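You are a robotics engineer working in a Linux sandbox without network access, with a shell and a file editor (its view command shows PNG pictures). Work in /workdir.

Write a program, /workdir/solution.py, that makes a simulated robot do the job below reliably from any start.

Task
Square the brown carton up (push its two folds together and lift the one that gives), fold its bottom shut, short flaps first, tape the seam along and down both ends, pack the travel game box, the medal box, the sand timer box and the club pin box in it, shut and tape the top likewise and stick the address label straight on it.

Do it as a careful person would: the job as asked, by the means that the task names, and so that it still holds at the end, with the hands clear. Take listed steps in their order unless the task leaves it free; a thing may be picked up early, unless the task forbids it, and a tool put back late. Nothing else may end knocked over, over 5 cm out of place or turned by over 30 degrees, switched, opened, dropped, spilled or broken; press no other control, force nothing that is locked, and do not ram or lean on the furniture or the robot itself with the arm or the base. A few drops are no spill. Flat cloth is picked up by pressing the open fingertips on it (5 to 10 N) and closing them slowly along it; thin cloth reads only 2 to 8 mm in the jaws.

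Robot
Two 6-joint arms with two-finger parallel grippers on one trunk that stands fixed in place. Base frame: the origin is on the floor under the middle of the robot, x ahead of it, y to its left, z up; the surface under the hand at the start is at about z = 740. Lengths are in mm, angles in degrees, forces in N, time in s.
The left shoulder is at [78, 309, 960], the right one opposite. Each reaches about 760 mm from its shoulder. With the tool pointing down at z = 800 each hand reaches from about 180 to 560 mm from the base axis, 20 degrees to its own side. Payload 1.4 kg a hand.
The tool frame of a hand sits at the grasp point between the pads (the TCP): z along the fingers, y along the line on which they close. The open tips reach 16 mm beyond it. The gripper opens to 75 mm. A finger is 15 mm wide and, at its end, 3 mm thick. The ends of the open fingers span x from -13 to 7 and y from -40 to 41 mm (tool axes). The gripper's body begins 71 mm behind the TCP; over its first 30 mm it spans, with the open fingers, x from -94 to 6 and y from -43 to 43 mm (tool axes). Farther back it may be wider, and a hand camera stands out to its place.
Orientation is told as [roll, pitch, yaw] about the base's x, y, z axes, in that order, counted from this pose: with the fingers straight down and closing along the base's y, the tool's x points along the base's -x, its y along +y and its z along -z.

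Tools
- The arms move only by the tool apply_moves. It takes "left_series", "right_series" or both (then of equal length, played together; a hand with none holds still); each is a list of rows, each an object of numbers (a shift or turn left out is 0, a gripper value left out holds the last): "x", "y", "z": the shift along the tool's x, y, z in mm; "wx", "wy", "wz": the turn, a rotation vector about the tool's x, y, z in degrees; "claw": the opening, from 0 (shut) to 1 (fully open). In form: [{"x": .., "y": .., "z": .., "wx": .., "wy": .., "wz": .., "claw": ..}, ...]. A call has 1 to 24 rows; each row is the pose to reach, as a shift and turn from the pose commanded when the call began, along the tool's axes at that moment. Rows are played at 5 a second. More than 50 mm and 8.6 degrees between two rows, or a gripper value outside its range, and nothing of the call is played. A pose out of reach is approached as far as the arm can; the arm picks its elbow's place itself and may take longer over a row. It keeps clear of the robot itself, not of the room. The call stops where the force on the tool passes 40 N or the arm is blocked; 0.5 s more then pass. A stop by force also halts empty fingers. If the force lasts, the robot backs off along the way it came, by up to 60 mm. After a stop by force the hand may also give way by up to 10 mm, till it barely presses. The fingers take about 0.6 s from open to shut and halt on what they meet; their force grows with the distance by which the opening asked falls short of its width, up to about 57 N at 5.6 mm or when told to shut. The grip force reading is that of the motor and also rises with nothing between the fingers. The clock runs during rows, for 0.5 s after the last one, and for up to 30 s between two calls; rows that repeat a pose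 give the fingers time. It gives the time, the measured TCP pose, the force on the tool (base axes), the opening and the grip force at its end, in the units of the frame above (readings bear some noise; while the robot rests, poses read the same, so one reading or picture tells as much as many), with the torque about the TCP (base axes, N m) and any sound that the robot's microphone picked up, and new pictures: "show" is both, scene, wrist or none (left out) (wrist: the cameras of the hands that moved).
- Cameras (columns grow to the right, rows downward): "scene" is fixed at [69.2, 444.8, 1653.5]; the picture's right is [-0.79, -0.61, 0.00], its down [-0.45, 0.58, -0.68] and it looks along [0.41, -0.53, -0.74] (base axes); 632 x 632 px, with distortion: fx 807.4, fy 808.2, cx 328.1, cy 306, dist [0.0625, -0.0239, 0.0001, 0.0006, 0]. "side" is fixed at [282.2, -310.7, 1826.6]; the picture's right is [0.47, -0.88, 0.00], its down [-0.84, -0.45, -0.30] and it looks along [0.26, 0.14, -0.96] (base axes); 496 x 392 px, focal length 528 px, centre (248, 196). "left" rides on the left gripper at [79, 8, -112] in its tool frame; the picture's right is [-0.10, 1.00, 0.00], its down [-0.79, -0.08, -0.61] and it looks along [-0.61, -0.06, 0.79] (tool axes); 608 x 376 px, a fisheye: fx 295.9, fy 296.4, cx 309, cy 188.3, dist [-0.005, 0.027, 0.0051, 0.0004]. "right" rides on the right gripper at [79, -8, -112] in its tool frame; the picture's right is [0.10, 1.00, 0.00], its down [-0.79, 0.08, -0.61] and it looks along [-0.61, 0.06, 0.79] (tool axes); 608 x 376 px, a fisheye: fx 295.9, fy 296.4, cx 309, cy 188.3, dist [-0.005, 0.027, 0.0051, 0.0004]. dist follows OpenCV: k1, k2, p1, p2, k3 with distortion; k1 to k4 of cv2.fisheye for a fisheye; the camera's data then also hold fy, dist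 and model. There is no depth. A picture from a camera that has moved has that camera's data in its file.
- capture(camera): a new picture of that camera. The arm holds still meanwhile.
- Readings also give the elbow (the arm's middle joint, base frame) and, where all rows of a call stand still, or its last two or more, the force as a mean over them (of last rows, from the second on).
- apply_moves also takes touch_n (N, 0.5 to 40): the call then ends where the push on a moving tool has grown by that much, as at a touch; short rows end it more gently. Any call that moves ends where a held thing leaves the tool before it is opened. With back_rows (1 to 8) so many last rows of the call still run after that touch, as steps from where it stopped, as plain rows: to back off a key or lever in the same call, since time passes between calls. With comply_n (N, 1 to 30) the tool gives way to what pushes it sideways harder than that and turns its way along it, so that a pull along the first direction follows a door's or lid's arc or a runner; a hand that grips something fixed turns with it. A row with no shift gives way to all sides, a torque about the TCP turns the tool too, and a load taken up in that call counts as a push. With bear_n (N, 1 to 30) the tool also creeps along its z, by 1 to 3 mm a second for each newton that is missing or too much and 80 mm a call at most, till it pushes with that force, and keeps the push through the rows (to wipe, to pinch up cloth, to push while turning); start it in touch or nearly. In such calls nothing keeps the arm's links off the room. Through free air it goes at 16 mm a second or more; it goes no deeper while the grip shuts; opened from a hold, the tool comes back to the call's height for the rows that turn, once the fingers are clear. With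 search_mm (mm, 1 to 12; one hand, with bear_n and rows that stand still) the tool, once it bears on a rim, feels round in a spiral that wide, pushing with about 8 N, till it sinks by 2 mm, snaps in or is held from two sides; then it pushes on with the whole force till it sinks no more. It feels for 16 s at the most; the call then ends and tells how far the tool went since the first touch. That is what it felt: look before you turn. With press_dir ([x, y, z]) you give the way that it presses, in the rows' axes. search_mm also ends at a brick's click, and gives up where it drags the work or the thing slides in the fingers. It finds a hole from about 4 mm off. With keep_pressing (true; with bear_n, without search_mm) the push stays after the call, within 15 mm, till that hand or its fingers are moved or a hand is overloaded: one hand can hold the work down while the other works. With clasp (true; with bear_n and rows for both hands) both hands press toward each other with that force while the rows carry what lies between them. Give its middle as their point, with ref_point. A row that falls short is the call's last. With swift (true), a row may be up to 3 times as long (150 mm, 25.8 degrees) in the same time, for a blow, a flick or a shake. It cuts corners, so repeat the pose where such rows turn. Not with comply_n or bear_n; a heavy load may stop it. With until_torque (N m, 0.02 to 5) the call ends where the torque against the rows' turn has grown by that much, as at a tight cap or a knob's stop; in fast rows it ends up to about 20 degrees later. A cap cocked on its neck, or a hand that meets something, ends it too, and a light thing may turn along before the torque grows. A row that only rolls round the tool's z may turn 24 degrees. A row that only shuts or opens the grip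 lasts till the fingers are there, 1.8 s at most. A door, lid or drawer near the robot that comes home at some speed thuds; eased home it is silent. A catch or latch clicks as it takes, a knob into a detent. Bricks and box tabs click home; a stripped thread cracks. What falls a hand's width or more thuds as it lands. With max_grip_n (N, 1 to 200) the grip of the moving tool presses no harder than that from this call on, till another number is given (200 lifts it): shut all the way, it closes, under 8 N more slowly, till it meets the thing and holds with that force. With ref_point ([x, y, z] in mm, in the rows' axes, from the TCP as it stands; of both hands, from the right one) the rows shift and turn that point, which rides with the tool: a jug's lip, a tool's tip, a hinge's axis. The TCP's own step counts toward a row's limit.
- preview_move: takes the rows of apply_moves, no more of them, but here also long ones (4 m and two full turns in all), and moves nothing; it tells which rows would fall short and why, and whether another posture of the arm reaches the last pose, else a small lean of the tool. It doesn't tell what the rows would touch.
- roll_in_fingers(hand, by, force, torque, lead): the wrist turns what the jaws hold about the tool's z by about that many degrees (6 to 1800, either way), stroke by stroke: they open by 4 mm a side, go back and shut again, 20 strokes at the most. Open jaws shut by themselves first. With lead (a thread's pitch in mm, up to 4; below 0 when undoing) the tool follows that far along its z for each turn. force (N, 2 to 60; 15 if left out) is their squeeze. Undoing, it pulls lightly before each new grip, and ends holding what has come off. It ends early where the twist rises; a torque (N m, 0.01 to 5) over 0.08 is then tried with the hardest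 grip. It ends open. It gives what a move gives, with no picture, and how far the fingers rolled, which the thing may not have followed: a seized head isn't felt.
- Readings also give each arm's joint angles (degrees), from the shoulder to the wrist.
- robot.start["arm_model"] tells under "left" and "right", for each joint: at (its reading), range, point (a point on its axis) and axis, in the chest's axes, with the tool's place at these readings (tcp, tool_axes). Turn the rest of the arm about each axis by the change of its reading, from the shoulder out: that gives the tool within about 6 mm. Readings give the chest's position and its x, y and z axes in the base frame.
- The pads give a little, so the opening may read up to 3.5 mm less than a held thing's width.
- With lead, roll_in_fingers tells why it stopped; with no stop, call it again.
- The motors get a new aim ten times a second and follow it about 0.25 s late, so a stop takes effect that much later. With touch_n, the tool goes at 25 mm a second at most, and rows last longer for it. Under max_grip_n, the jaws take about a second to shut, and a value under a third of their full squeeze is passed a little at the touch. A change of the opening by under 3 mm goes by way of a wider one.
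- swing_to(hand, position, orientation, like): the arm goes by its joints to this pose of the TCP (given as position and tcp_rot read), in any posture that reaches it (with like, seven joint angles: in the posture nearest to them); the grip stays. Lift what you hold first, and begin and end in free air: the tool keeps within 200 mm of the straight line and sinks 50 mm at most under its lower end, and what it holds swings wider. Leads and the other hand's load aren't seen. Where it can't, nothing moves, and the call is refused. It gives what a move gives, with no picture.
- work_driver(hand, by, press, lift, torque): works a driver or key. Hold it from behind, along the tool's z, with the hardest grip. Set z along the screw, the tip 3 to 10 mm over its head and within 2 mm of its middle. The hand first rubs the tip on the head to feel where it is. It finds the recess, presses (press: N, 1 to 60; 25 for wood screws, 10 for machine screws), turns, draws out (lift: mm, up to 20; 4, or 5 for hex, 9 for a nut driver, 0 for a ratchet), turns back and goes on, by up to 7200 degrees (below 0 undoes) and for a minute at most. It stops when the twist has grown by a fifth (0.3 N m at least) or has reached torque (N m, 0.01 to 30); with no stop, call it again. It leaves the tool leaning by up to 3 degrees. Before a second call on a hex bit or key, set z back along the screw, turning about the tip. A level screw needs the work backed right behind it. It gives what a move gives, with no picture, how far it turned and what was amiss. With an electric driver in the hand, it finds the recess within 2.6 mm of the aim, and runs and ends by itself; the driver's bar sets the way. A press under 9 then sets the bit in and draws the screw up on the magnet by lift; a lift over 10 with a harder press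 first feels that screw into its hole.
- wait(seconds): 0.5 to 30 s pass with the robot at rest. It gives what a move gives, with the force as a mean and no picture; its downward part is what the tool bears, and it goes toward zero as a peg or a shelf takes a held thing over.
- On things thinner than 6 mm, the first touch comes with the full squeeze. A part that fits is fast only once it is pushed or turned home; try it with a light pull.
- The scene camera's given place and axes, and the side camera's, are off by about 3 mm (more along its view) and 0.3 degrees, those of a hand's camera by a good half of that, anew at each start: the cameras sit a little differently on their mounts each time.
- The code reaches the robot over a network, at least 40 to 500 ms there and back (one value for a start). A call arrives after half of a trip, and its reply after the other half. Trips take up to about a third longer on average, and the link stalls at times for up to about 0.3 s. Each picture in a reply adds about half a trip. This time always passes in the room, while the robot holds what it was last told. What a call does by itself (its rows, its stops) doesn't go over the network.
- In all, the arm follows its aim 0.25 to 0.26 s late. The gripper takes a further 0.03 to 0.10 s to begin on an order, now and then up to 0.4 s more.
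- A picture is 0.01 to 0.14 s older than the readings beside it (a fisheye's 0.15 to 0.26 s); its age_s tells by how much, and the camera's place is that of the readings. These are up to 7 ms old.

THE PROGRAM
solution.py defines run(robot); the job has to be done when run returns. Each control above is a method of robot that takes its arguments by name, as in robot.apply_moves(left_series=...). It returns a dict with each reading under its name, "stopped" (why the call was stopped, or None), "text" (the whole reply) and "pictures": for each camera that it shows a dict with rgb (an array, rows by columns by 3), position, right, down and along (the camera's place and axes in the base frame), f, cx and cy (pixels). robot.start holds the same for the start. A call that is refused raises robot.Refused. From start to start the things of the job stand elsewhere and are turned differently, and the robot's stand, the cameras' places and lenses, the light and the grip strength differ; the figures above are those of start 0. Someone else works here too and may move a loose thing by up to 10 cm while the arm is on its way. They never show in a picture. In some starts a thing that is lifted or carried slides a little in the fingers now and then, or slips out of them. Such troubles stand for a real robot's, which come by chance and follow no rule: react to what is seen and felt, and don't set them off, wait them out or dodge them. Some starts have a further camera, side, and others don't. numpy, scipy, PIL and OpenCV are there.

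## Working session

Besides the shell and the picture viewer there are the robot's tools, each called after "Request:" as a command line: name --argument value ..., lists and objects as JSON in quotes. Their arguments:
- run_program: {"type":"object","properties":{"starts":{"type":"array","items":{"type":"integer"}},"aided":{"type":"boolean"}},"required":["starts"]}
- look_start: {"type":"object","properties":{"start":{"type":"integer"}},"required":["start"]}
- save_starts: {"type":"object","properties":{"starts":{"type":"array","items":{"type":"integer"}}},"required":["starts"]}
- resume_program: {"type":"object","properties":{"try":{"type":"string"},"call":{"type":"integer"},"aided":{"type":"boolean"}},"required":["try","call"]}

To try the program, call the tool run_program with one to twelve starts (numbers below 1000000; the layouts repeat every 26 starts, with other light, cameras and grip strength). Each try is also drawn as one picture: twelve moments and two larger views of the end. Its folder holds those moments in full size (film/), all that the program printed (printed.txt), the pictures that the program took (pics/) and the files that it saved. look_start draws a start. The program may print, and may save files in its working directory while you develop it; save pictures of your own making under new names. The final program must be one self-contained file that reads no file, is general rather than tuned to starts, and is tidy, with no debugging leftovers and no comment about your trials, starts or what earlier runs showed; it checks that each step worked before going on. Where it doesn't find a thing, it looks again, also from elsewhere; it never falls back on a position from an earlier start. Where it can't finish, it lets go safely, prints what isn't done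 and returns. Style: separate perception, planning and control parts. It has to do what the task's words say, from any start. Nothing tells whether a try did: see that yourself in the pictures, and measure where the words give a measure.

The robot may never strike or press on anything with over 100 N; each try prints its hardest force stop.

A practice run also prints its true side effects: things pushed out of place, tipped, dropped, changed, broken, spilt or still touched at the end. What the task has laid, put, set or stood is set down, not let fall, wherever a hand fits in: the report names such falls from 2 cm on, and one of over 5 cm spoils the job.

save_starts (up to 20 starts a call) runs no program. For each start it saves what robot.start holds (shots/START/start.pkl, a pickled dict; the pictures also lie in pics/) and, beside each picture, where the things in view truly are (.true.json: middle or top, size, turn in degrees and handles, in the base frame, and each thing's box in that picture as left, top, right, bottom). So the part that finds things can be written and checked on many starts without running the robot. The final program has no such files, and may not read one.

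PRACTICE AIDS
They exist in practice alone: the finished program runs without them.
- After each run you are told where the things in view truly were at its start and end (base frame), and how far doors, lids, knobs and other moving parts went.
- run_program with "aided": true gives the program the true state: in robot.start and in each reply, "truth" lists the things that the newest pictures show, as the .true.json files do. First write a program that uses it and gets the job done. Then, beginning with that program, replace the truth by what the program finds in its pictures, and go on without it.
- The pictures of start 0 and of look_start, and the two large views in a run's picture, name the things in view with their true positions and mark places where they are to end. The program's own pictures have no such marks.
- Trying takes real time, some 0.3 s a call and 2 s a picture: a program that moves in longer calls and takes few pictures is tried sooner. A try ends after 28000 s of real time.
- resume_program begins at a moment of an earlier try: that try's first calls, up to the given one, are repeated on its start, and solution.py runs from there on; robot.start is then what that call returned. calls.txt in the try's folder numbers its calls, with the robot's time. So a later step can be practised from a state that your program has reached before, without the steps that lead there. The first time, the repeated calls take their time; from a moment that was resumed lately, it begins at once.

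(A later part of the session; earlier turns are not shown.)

View /workdir/view/a.jpg

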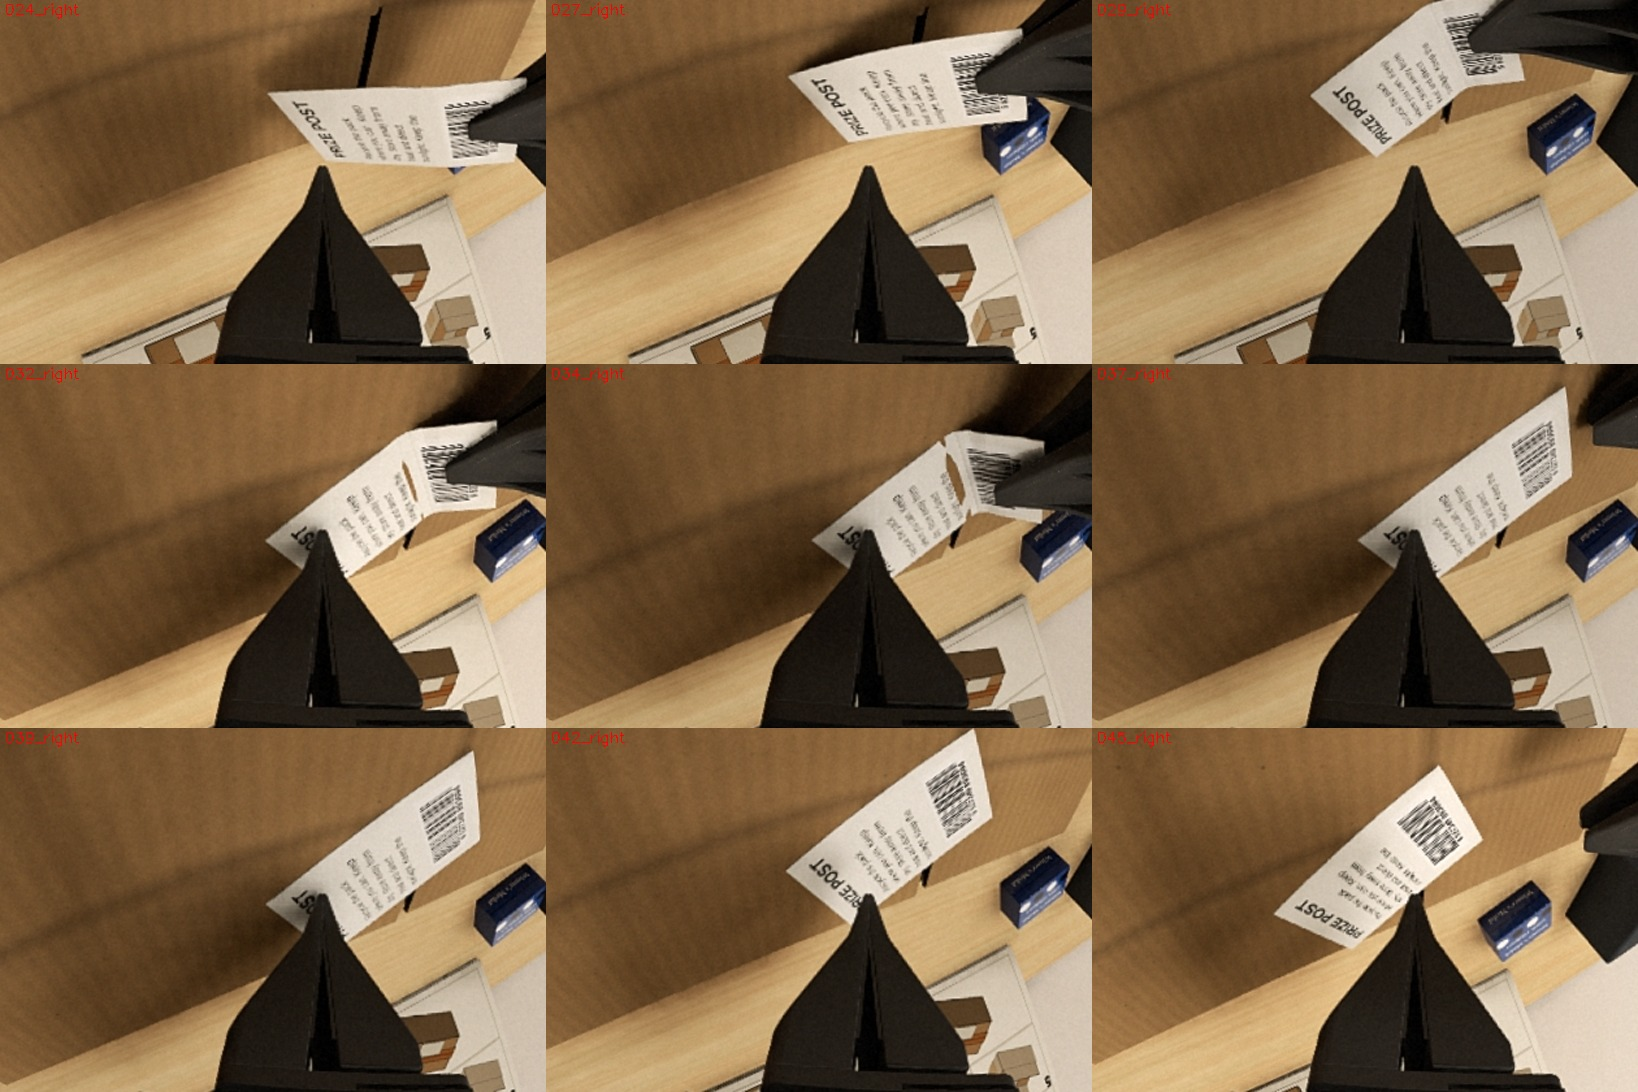

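```bash
cd /workdir
cat t9.py; python3 t9.py | head -40
```

```text
from util import *
ims=[]
for s in range(26):
    S=pickle.load(open(f'shots/{s}/start.pkl','rb'))
    v=View(S['pictures']['side']);w=View(S['pictures']['scene'])
    sc=0.27
    ys=np.arange(380,-760,-1/sc);xs=np.arange(860,150,-1/sc)
    Yg,Xg=np.meshgrid(ys,xs);P=np.stack([Xg,Yg,Xg*0+745],-1)
    uv=v.project(P).astype(np.float32);im=cv2.remap(v.rgb[:,:,::-1].copy(),uv[...,0],uv[...,1],cv2.INTER_LINEAR)
    u2=w.project(P).astype(np.float32);i2=cv2.remap(w.rgb[:,:,::-1].copy(),u2[...,0],u2[...,1],cv2.INTER_LINEAR)
    m=~v.inside(uv);im[m]=i2[m]
    px=lambda p:(int((380-p[1])*sc),int((860-p[0])*sc))
    T={}
    for c in ('scene','side','left','right'):
        T.update({t['name']:t for t in json.load(open(f'shots/{s}/pics/000_{c}.true.json'))['things']})
    for n,t in T.items():
        if 'box' in n or 'feeder' in n or n=='brown carton':
            c=vec(*t['centre']);sz=vec(*t['size'])
            if n=='brown carton': c=c+75*level(t['yaw']);sz=vec(370,250,0)
            cs=apply(pose(c,turn(Z,t['yaw'])),np.array([[1,1,0],[1,-1,0],[-1,-1,0],[-1,1,0]])*sz/2)
            cv2.polylines(im,[np.array([px(p) for p in cs])],True,(255,0,0),1)
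    cv2.circle(im,px((60,300)),int(650*sc),(0,160,0));cv2.circle(im,px((60,-300)),int(500*sc),(0,0,200))
    cv2.putText(im,str(s),(3,15),0,.5,(0,0,255),2);ims.append(im)
show(ims,5)
```

View /workdir/view/a.jpg

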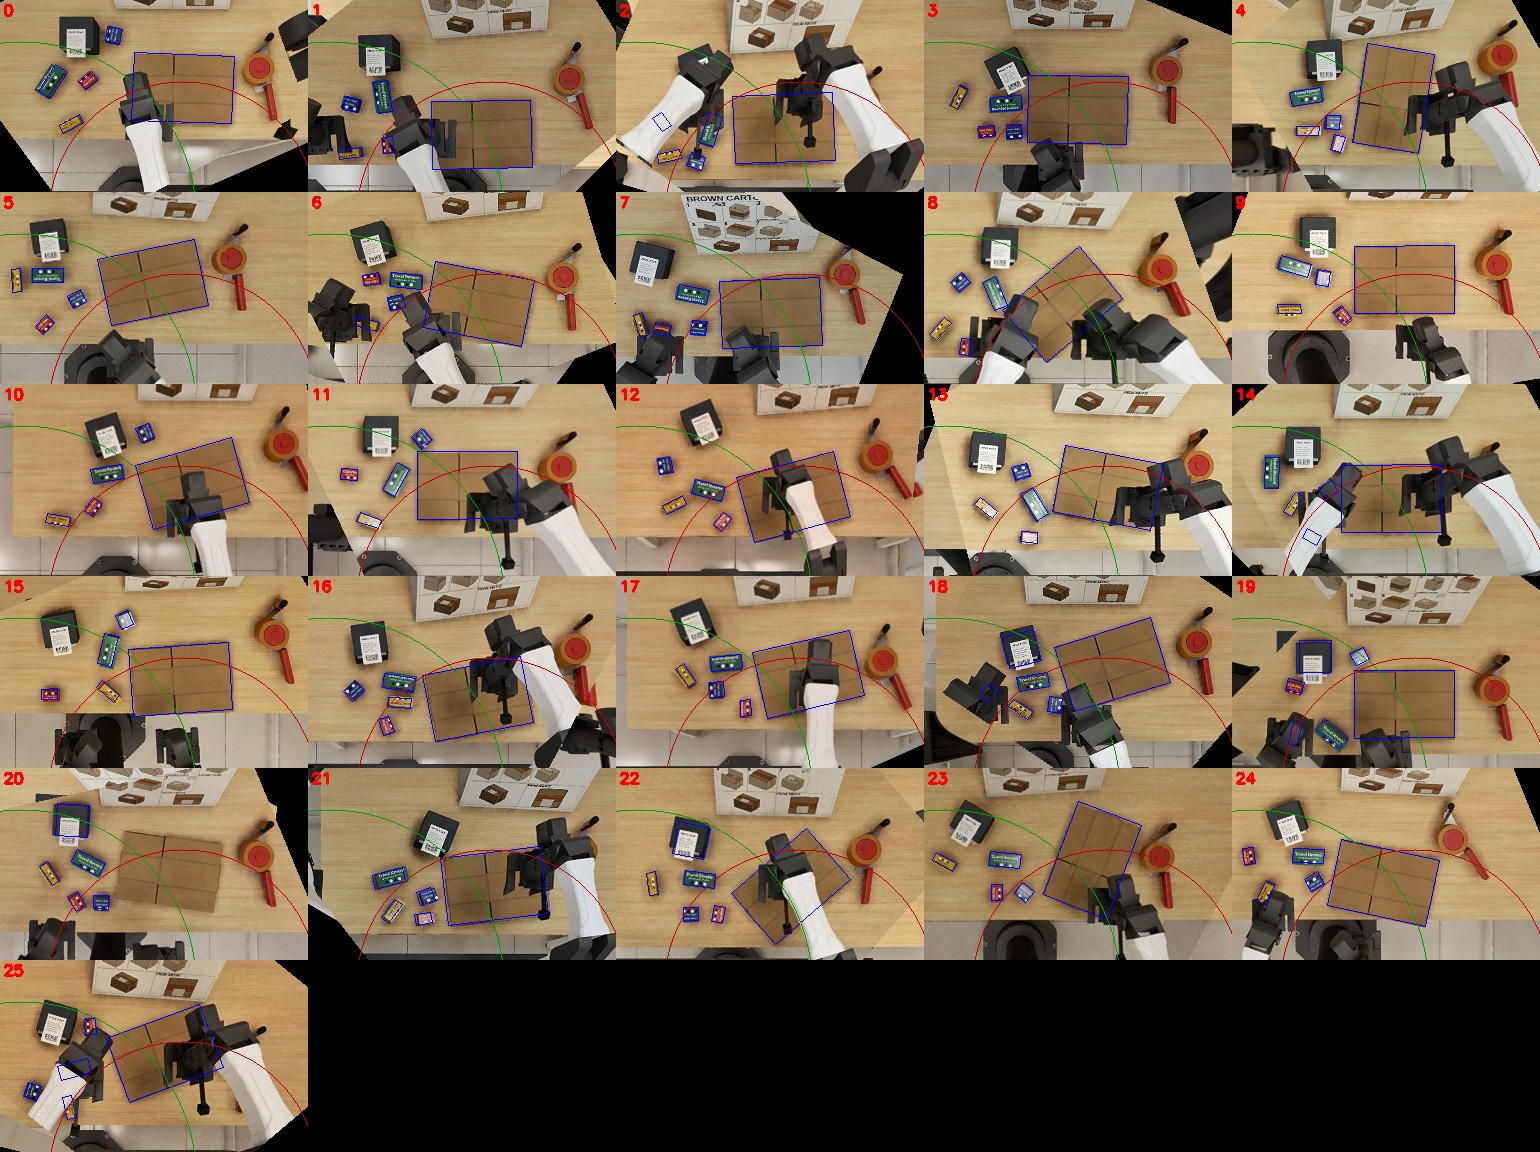

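```bash
cd /workdir; cat exp/e5.py exp/e11.py exp/e12.py exp/e13.py exp/e15.py; cat runs/026*/log.txt | head -40
```

```text
def run(robot):
    g = Rig(robot)
    cx, ya, yb = 385, -75, -295
    Z_ = lambda s,t: vec(0.1,-s*sin(t),-cos(t))
    L = lambda y,z,f=(0,0,0): tip([cx,y,z], Z_(1,33), x=[-1,0,0], point=vec(0,0,16), force=f)
    R = lambda y,z,t,f=(0,0,0): tip([cx,y,z], Z_(-1,t), x=[-1,0,0], point=vec(0,5,9), force=f)
    K=["right wall","left wall"]
    g.go(left=[L(-62,900),L(-62,770)], right=[R(-380,860,5),R(-456,800,5),R(-456,770,5)], claw={"left":0,"right":0})
    g.go(left=L(-64,741), right=R(-456,751,5), hold=2,step=10); g.tell()
    g.go(left=L(-72,741,(0,-2,-3)), right=R(-445,751,5,(0,3,0)), step=4); g.tell("in")
    def at(th,f,down=0):
        C=vec(0,yb-150*cos(th),743.5+150*sin(th)); d=unit(vec(0,ya,743.5)-C); a=math.degrees(math.asin(-d[2]))
        P=C-d*3.5*(th>10)+Z*2.5*(th<=10)
        return L(-72,741,-d*f*[1,1,0]-Z*3), R(P[1],P[2],min(5,12-a),d*f-Z*down)
    for ths,fs in (([2],[12]),([5],[12]),([5],[18]),([8],[22]),([12,20],[20,16]),([30,40,50],[12,9,7]),([60,70,80,90],[6,5,5,5])):
        w=[at(t,f,1.0*(t>25)) for t,f in zip(ths,fs)]
        g.go(left=[a for a,b in w],right=[b for a,b in w],step=8); g.tell(f"{ths[-1]} {fs[-1]}"); g.look("side",K)
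    g.go(left=L(-20,800))
    w=[at(t,4,3) for t in (100,110)]
    g.go(right=[b for a,b in w],step=8); g.tell(); g.look("side",K)
    g.go(right=R(-300,920,-10),step=8); g.look("side",K)
    g.wait(10); g.look("side",K)
def run(robot):
    g = Rig(robot, state=(14,17))
    cx, ya, yb = 385, -175, -395
    Z_ = lambda s,t: vec(0.1,-s*sin(t),-cos(t))
    K=["right wall","left wall"]
    R = lambda y,z,t,f=(0,0,0): tip([cx,y,z], Z_(-1,t), x=[-1,0,0], point=vec(0,5,9), force=f)
    a,b=g.aim["left"],g.aim["right"]
    g.go(left=tip([cx,-70,757], vec(0.2,-0.6,-0.75), x=[-1,0,0],force=(0,-2,0)),right=Aim(b.T,(0,2.5,-3),b.point),step=6); g.tell(); g.look("side",K)
    g.go(left=tip([cx,-168,757], vec(0.3,-0.65,-0.7), x=[-1,0,0],force=(0,-4,0)),right=Aim(shifted(b.T,[0,-100,0]),(0,2.5,-3),b.point),step=10); g.tell(); g.look("side",K)
    def at(th,f):
        return R(yb-150*cos(th)-1,743.5+150*sin(th)+3,-25,f)
    g.go(right=at(100,(0,1,-5)),step=8); g.tell(); g.look("side",K)
    g.go(left=[shifted(g.aim["left"].T,[0,70,50]),tip_pose([330,200,950],-Z,x=-X)])
    for top in (140,150):
        g.go(right=[at(t,(0,0.5,-3)) for t in range(105,top+1,5)],step=10,hold=1); g.tell("top",["right"]); g.look("side",K)
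        g.go(right=[at(t,(0,0,-2)) for t in range(top,104,-5)],step=10); g.tell("back",["right"]); g.look("side",K)
        g.go(right=[at(t,(0,0,-1)) for t in range(100,84,-5)],step=6); g.look("side",K)
        g.go(right=shifted(g.aim["right"].T,[0,-10,20]),step=5); g.look("side",K)
        g.go(right=[at(80,(0,0,-1)),at(90,(0,1,-4)),at(100,(0,1,-4))] if top==140 else shifted(g.aim["right"].T,[0,-40,40]),step=6); g.look("side",K)
def run(robot):
    g = Rig(robot, state=(21,44))
    KEY=["wall","flap"]
    def L(K,f=0,off=0): return two_tip(K,45,-28,f=f,off=off)
    def R(K,f=0,off=0):
        n=-K[:3,0]
        return tip(apply(K,[113.5+off,0,0]),n*0.62+vec(0.55,0,-0.55),x=[-1,0,0],point=vec(0,0,17),force=n*f)
    K0=Kpose(386,-246,-89,0,818.5)
    up=lambda a,d:Aim(shifted(a.T,d*Z),a.force,a.point)
    g.joints(left=up(L(K0,0,60),100).T,right=up(R(K0,0,60),110).T,claw={"left":0.8,"right":0})
    g.go(left=L(K0,0,25),right=R(K0,0,25),hold=1); g.tell("pre")
    g.go(left=L(K0,0,2),right=R(K0,0,2),step=8); 
    g.go(left=L(K0,5),right=R(K0,5),step=5,hold=2); g.tell("clasp"); g.look("side",KEY)
    Ks=[Kpose(386,-246,-89,0,850),Kpose(386,-150,-90,0,900)]
    g.go(left=[L(K,5) for K in Ks],right=[R(K,5) for K in Ks],step=15,hold=1); g.tell("lift"); g.look("side",KEY)
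    Ks=[Kpose(386,-150,-90,p,900) for p in range(6,91,6)]
    g.go(left=[L(K,5) for K in Ks],right=[R(K,5) for K in Ks],step=15,hold=1); g.tell("turn"); g.look("side",KEY); g.look("scene",KEY)
    K=Kpose(386,-150,-90,90,863)
    g.go(left=L(K,5),right=R(K,5),step=8,hold=1); g.tell("down"); g.look("side",KEY)
    g.go(left=[L(K,0),L(K,0,30)],right=[R(K,0),R(K,0,30)],step=8); g.look("side",KEY); g.look("scene",KEY)
    print([t for t in g.seen["truth"] if "carton" in t["name"]])
def run(robot):
    g = Rig(robot, state=(22,59))
    KEY=["bottom flap"]
    K=Kpose(387.5,-149,-90,90,866)
    def F(h,a,r=55,off=0,f=0,tilt=30):
        p,n=flap_pt(K,h,-1,a,r,off=off)
        return tip(p,vec(0.05,-SIDE[h]*sin(tilt),-cos(tilt)),x=[0,SIDE[h],0],point=vec(-7+11*np.clip((a-30)/60,0,1),0,17),force=n*f)
    g.go(**{h:shifted(g.aim[h].T,[0,SIDE[h]*60,60]) for h in HANDS})
    g.joints(**{h:F(h,0,off=70).T for h in HANDS},claw={"left":0,"right":0})
    g.go(**{h:F(h,0,off=10,tilt=50) for h in HANDS},hold=1); g.tell("pre"); g.look("side",KEY)
    a0=0
    for top in (45,90,120,150):
        T=lambda a:max(30,50-a/2)
        g.go(**{h:[F(h,a,tilt=T(a)) for a in range(a0,top+1,5)] for h in HANDS},step=10,hold=1); g.tell(f"top {top}"); g.look("side",KEY)
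        a0=max(0,top-70)
        g.go(**{h:[F(h,a,tilt=T(a)) for a in range(top,a0-1,-10)]+[F(h,a0,off=10,tilt=T(a0))] for h in HANDS},step=10,hold=1); g.tell(f"back"); g.look("side",KEY)
    g.wait(10); g.look("side",KEY); g.look("scene",KEY)
def run(robot):
    g = Rig(robot, state=(23,82))
    KEY=["bottom flap"]
    K=Kpose(388,-151,-90,90,866)
    O={"left":([0.06,-0.3,-0.94],[-0.97,0.21,-0.14]),"right":([0.1,0.0,-0.98],[-1,0,0])}
    def F(h,a,r=58,off=0,f=3):
        p,n=flap_pt(K,h,-1,a,r,off=off)
        return tip(p-33*X,O[h][0],x=O[h][1],point=vec(-1,0,17),force=n*f)
    g.go(**{h:shifted(g.aim[h].T,[0,SIDE[h]*40,30]) for h in HANDS})
    g.joints(**{h:shifted(F(h,60,off=20).T,SIDE[h]*20*Y) for h in HANDS})
    g.go(**{h:F(h,70,f=0) for h in HANDS})
    for top,t in (({"left":120,"right":120},30),({"left":140,"right":160},0.5),({"left":140,"right":160},30)):
        g.go(**{h:[F(h,a) for a in range(70,top[h]+1,5)] for h in HANDS},step=10,hold=1); g.tell(f"top {top}"); g.look("side",KEY)
        g.wait(t); g.look("side",KEY)
        g.go(**{h:[F(h,a,f=0) for a in range(top[h],59,-10)] for h in HANDS},step=10,hold=1); g.look("side",KEY)
    g.wait(30); g.look("side",KEY)
[86] top {'left': 120, 'right': 120} l pt [353.9 -87.8 881.1] err [-1.1  5.2 -5.9] [1.7 0.4 0.3] F [ 0.   0.9 -1.3] w 0.0
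[86] top {'left': 120, 'right': 120} r pt [ 354.3 -211.3  887.3] err [-0.7 -2.2  0.3] [-0.7 -0.1  0.1] F [-0.  -0.9 -2.8] w 0.0
  [87] T: c@[310, -150, 866] yaw -90 tilt 90 z[816, 917]; back bottom=0.0; front bottom=0.0; left bottom=124.1; right bottom=116.9
  [89] T: c@[310, -150, 866] yaw -90 tilt 90 z[816, 917]; back bottom=0.0; front bottom=0.0; left bottom=124.1; right bottom=117.6
  [91] T: c@[310, -150, 866] yaw -90 tilt 90 z[816, 917]; back bottom=0.0; front bottom=0.0; left bottom=73.8; right bottom=70.9
[92] top {'left': 140, 'right': 160} l pt [352.3 -75.4 865.2] err [-2.7  5.6 -5.6] [1.7 0.5 0.4] F [ 0.   1.7 -0.7] w 0.0
[92] top {'left': 140, 'right': 160} r pt [ 355.7 -239.2  861.1] err [ 0.7 -1.3  1.4] [-0.5  0.  -0.2] F [ 0.1 -2.3 -2.1] w 0.0
  [93] T: c@[310, -150, 866] yaw -90 tilt 90 z[816, 917]; front bottom=0.0; left bottom=142.7; right bottom=155.7
  [95] T: c@[310, -150, 866] yaw -90 tilt 90 z[816, 917]; front bottom=0.0; left bottom=142.7; right bottom=155.8
  [97] T: c@[310, -150, 866] yaw -90 tilt 90 z[816, 917]; back bottom=0.0; front bottom=0.0; left bottom=83.9; right bottom=89.6
[98] top {'left': 140, 'right': 160} l pt [351.4 -74.8 864.4] err [-3.6  6.2 -6.4] [1.9 0.7 0.2] F [ 0.2  1.7 -0.6] w 0.0
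[98] top {'left': 140, 'right': 160} r pt [ 353.6 -240.9  860.9] err [-1.4 -3.   1.2] [-1.   0.3 -0.2] F [ 0.3 -2.  -2. ] w 0.0
  [99] T: c@[310, -150, 866] yaw -90 tilt 90 z[816, 917]; front bottom=0.0; left bottom=144.3; right bottom=156.8
  [101] T: c@[310, -150, 866] yaw -90 tilt 90 z[816, 917]; front bottom=0.0; left bottom=144.5; right bottom=157.7
  [103] T: c@[310, -150, 866] yaw -90 tilt 90 z[816, 917]; back bottom=0.0; front bottom=0.0; left bottom=87.7; right bottom=96.1
  [105] T: c@[310, -150, 866] yaw -90 tilt 90 z[816, 917]; back bottom=0.0; front bottom=0.0; left bottom=87.7; right bottom=96.1
```

```bash
cd /workdir; cat fit0.py fit1.py; cat dry.py
```

```text
import sys;sys.path.insert(0,'src')
exec(open('src/geom.py').read()+open('src/edge0.py').read())
import pickle,json,glob
np.set_printoptions(precision=2,suppress=True,linewidth=170)
def loadpic(f):
    d=json.load(open(f[:-4]+'.json'));d['rgb']=cv2.imread(f)[:,:,::-1].copy();return d
def world(T0):
    c=T0['c'];C=pose([*c['centre'][:2],743.5],turn(Z,c['yaw']))
    B=[(C@T,h) for T,h in carton_panels(2.0).values()]
    for n,t in T0.items():
        if 'box' in n or 'feeder' in n: B.append((pose(t['centre'],turn(Z,t['yaw'])),vec(*t['size'])/2))
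    return B
def samples(B,eye,step=6):
    P=[];D=[];I=[]
    for i,(T,h) in enumerate(B):
        p,d=box_edges(T,h,eye,step);P.append(apply(T,p));D.append(d@T[:3,:3].T);I+=[i]*len(p)
    P=np.vstack(P);D=np.vstack(D);I=np.array(I)
    ok=~hidden(B,eye,P)
    # drop hinges between coplanar boards
    for i,(T,h) in enumerate(B[:12]):
        q=apply(inv(T),P); ok&=~((I!=i)&np.all(np.abs(q)<h+[0.3,0.3,0.3],axis=1))
    return P[ok],D[ok],I[ok]
def handmask(v):
    g=cv2.morphologyEx((v.rgb.max(2)<70).astype(np.uint8),cv2.MORPH_OPEN,np.ones((3,3)))
    n,lab=cv2.connectedComponents(g); m=(lab==lab[370,304]).astype(np.uint8);return cv2.dilate(m,np.ones((9,9)))
def fit(v,B,radii=(24,16,10,6,4,3,3)):
    img=cv2.GaussianBlur(np.log(v.rgb.astype(np.float32)+20),(0,0),1.0);m=handmask(v)
    for rad in radii:
        P,D,I=samples(B,v.position)
        uv=v.project(P);t=v.project(P+D)-uv;t/=np.linalg.norm(t,axis=1,keepdims=True);n=t[:,::-1]*[1,-1]
        ok=v.inside(uv,4);ok[ok]=m[uv[ok,1].astype(int),uv[ok,0].astype(int)]==0
        P,uv,n,t=P[ok],uv[ok],n[ok],t[ok]
        s=np.arange(-rad-1,rad+1.1,0.5)
        prof=0
        for a in (-1.5,0,1.5):
            q=(uv[:,None]+n[:,None]*s[None,:,None]+a*t[:,None]).astype(np.float32)
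            prof=prof+cv2.remap(img,q[...,0],q[...,1],cv2.INTER_LINEAR,borderMode=cv2.BORDER_REPLICATE)/3
        g=np.linalg.norm(prof[:,4:]-prof[:,:-4],axis=2);s=s[2:-2]
        g[cv2.remap(m,q[...,0],q[...,1],cv2.INTER_NEAREST)[:,2:-2]>0]=0
        peak=(g>=np.roll(g,1,1))&(g>np.roll(g,-1,1))&(g>0.06);peak[:,[0,-1]]=False
        sc=peak*np.minimum(g,0.2)*np.exp(-0.5*(s/rad*1.5)**2)
        k=sc.argmax(1);good=sc.max(1)>0;k=np.clip(k,1,len(s)-2);r=np.arange(len(k))
        off=s[k]+0.25*(g[r,k-1]-g[r,k+1])/np.minimum(g[r,k-1]-2*g[r,k]+g[r,k+1],-1e-6)
        J=np.zeros((len(P),6));T0=v.T
        def mv(x): return pose(T0[:3,3]+x[:3],from_rotvec(x[3:])@T0[:3,:3])
        for i in range(6):
            v.T=mv(np.eye(6)[i]*.01);J[:,i]=((v.project(P)-uv)*n).sum(1)/.01
        x=np.zeros(6)
        for c in (rad,rad/2,rad/3,rad/4,rad/4):
            w=good/(1+((off-J@x)/c)**2)**2
            H=J.T@(J*w[:,None]);x=np.linalg.solve(H+np.diag([1e-2]*3+[.3]*3)*rad,J.T@(w*off))
        v.T=mv(x)
    return (np.abs(off-J@x)[good]<1).sum()/len(P),len(P),H
def overlay(v,B):
    im=v.rgb[:,:,::-1].copy();im=cv2.resize(im,None,fx=1.5,fy=1.5,interpolation=cv2.INTER_CUBIC)
    for u in (v.project(samples(B,v.position)[0])+.5)*1.5-.5: cv2.circle(im,(int(u[0]*8),int(u[1]*8)),6,(0,0,255),-1,cv2.LINE_AA,3)
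    return im
if __name__=='__main__':
    D=pickle.load(open('runs/008_start19/ba.pkl','rb'));B=world(D['truth']);ims=[]
    for d in D['data']:
        v=View(d['pic']);T0=v.T;v.T=d['true'];s,n,H=fit(v,B);d['true']=v.T;d['H']=H
        print(d['hand'][0],np.delete(d['q'],2).round(0),v.T[:3,3]-T0[:3,3],rotvec(v.T[:3,:3]@T0[:3,:3].T),round(s,2),n);ims.append(overlay(v,B))
    cv2.imwrite('view/a.jpg',np.vstack([np.hstack(ims[0:2]),np.hstack([ims[4],ims[6]])]))
    pickle.dump(D,open('runs/008_start19/fit.pkl','wb'))
from fit0 import *
def torques(hand,q):
    T,p,a=arm_frames(hand,q)
    com=[(1,1.2,(p[1]+p[2])/2),(2,1.0,(p[2]*.4+p[3]*.6)),(3,.45,p[4]),(4,.4,apply(T,[-44,0,-140])),(5,.55,apply(T,[-35,0,-85]))]
    t=np.zeros(6)
    for k,m,c in com:
        for j in range(k+1): t[j]+=np.cross(c-p[j],[0,0,-9.81*m])@a[j]/1000
    return t
def measure(v,img,m,B,rad):
    P,D,I=samples(B,v.position)
    uv=v.project(P);t=v.project(P+D)-uv;t/=np.linalg.norm(t,axis=1,keepdims=True);n=t[:,::-1]*[1,-1]
    ok=v.inside(uv,4);ok[ok]=m[uv[ok,1].astype(int),uv[ok,0].astype(int)]==0
    P,uv,n,t=P[ok],uv[ok],n[ok],t[ok]
    s=np.arange(-rad-1,rad+1.1,0.5);prof=0
    for a in (-1.5,0,1.5):
        q=(uv[:,None]+n[:,None]*s[None,:,None]+a*t[:,None]).astype(np.float32)
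        prof=prof+cv2.remap(img,q[...,0],q[...,1],cv2.INTER_LINEAR,borderMode=cv2.BORDER_REPLICATE)/3
    g=np.linalg.norm(prof[:,4:]-prof[:,:-4],axis=2);s=s[2:-2]
    g[cv2.remap(m,q[...,0],q[...,1],cv2.INTER_NEAREST)[:,2:-2]>0]=0
    peak=(g>=np.roll(g,1,1))&(g>np.roll(g,-1,1))&(g>0.06);peak[:,[0,-1]]=False
    sc=peak*np.minimum(g,0.2)*np.exp(-0.5*(s/rad*1.5)**2)
    k=sc.argmax(1);good=sc.max(1)>0;k=np.clip(k,1,len(s)-2);r=np.arange(len(k))
    off=s[k]+0.25*(g[r,k-1]-g[r,k+1])/np.minimum(g[r,k-1]-2*g[r,k]+g[r,k+1],-1e-6)
    return P[good],uv[good],n[good],off[good],len(P)
def joint_fit(data,B,hand,radii,x0=None,free=0.0,extra=True):
    V=[View(d['pic']) for d in data];Q=[solve_arm(hand,d['read'])[0] for d in data]
    Cs=[inv(arm_frames(hand,q)[0])@v.T for q,v in zip(Q,V)];tq=[torques(hand,q) for q in Q]
    I=[cv2.GaussianBlur(np.log(v.rgb.astype(np.float32)+20),(0,0),1.0) for v in V];M=[handmask(v) for v in V]
    N=24;x=np.zeros(N+6*len(V))
    if x0 is not None: x[:len(x0)]=x0
    sig=np.concatenate([[3]*6,[.01,.5,.5,2,2,2],[.01,.01,.01,.01,1,1],[1.5]*3+[.15]*3,[free+1e-4]*6*len(V)])
    if not extra: sig[6:18]=1e-4
    def cam(i,x): return arm_frames(hand,Q[i]+x[:6]+x[6:12]*tq[i]+x[12:18]*np.tanh(tq[i]/.05)+x[N+6*i:N+6*i+6])[0]@Cs[i]@pose(x[18:21],from_rotvec(x[21:24]))
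    for rad in radii:
        Js=[];rs=[];tot=0
        for i,v in enumerate(V):
            v.T=cam(i,x);P,uv,n,off,k=measure(v,I[i],M[i],B,rad);tot+=k
            J=np.zeros((len(P),len(x)))
            for j in [*range(N),*range(N+6*i,N+6*i+6)]:
                y=x.copy();y[j]+=.01;v.T=cam(i,y);J[:,j]=((v.project(P)-uv)*n).sum(1)/.01
            Js.append(J);rs.append(off)
        J=np.vstack(Js);r=np.concatenate(rs);d=np.zeros(len(x))
        for c in (rad,rad/2,rad/3,rad/4,rad/4):
            w=0.1/(1+((r-J@d)/c)**2)**2
            H=J.T@(J*w[:,None])+np.diag(sig**-2.);d=np.linalg.solve(H,J.T@(w*r)-x/sig**2)
        x+=d
    for i,v in enumerate(V):v.T=cam(i,x)
    print('inl',(np.abs(r-J@d)<1).sum()/tot,'off',x[:6],'comp',x[6:12],'lash',x[12:18],'cam',x[18:24]);print('  sd',np.sqrt(np.diag(np.linalg.inv(H)))[:24])
    return x,V
if __name__=='__main__':
    D=pickle.load(open('runs/008_start19/ba.pkl','rb'));B=world(D['truth'])
    data=[d for d in D['data'] if d['hand']=='left']
    x,V=joint_fit(data,B,'left',(30,30,24,20,16,12,10,6,4,3,3),extra=False)
    x,V=joint_fit(data,B,'left',(10,6,4,3,3),x)
    x,V=joint_fit(data,B,'left',(6,4,4,3,3,3),x,free=.2)
    print(x[24:].reshape(-1,6))
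    ims=[overlay(v,B) for v in V]
    cv2.imwrite('view/a.jpg',np.vstack([np.hstack(ims[0:2]),np.hstack([ims[4],ims[6]])]))
import os,sys,runpy,tempfile
import numpy as np
os.chdir(tempfile.mkdtemp())
ns={}
src=open('/workdir/solution.py').read().replace('_LOG = open("log.txt", "a")','_LOG = open("/workdir/dry.log","w")')
exec(compile(src,'/workdir/solution.py','exec'),ns)
class Mock:
    def __init__(s):
        import pickle; s.start=pickle.load(open('/workdir/shots/19/start.pkl','rb')); s.rows=0
    def reply(s): return dict(s.start,stopped=None,text='time')
    def apply_moves(s,**k):
        for h in ('left_series','right_series'):
            p=np.zeros(6)
            for r in k.get(h,[]):
                q=np.array([r[a] for a in ('x','y','z','wx','wy','wz')]); assert np.linalg.norm((q-p)[:3])<50,(h,q-p); p=q
        return s.reply()
    def wait(s,**k): return s.reply()
    def capture(s,camera): return s.reply()
ns['run'](Mock()); print('dry ok')
```

```bash
cd /workdir && ls && ls src exp && wc -l src/*.py
```

```text
ba.py
c.py
dry.log
dry.py
exp
fit0.py
fit1.py
kin0.py
l.sh
mk.sh
mont.py
pics
runs
shots
solution.py
src
start0
t1.py
t10.py
t11.py
t12.py
t13.py
t14.py
t2.py
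t3.py
t4.py
t5.py
t6.py
t7.py
t8.py
t9.py
util.py
v.py
view
exp:
e1.py
e10.py
e11.py
e12.py
e13.py
e14.py
e15.py
e16.py
e17.py
e18.py
e19.py
e2.py
e20.py
e21.py
e22.py
e23.py
e24.py
e25.py
e26.py
e27.py
e28.py
e29.py
e3.py
e30.py
e4.py
e5.py
e6.py
e7.py
e8.py
e9.py

src:
body.py
ctl0.py
edge0.py
geom.py
vk.py
x1.py
   53 src/body.py
  191 src/ctl0.py
   59 src/edge0.py
  235 src/geom.py
  153 src/vk.py
   60 src/x1.py
  751 total
```

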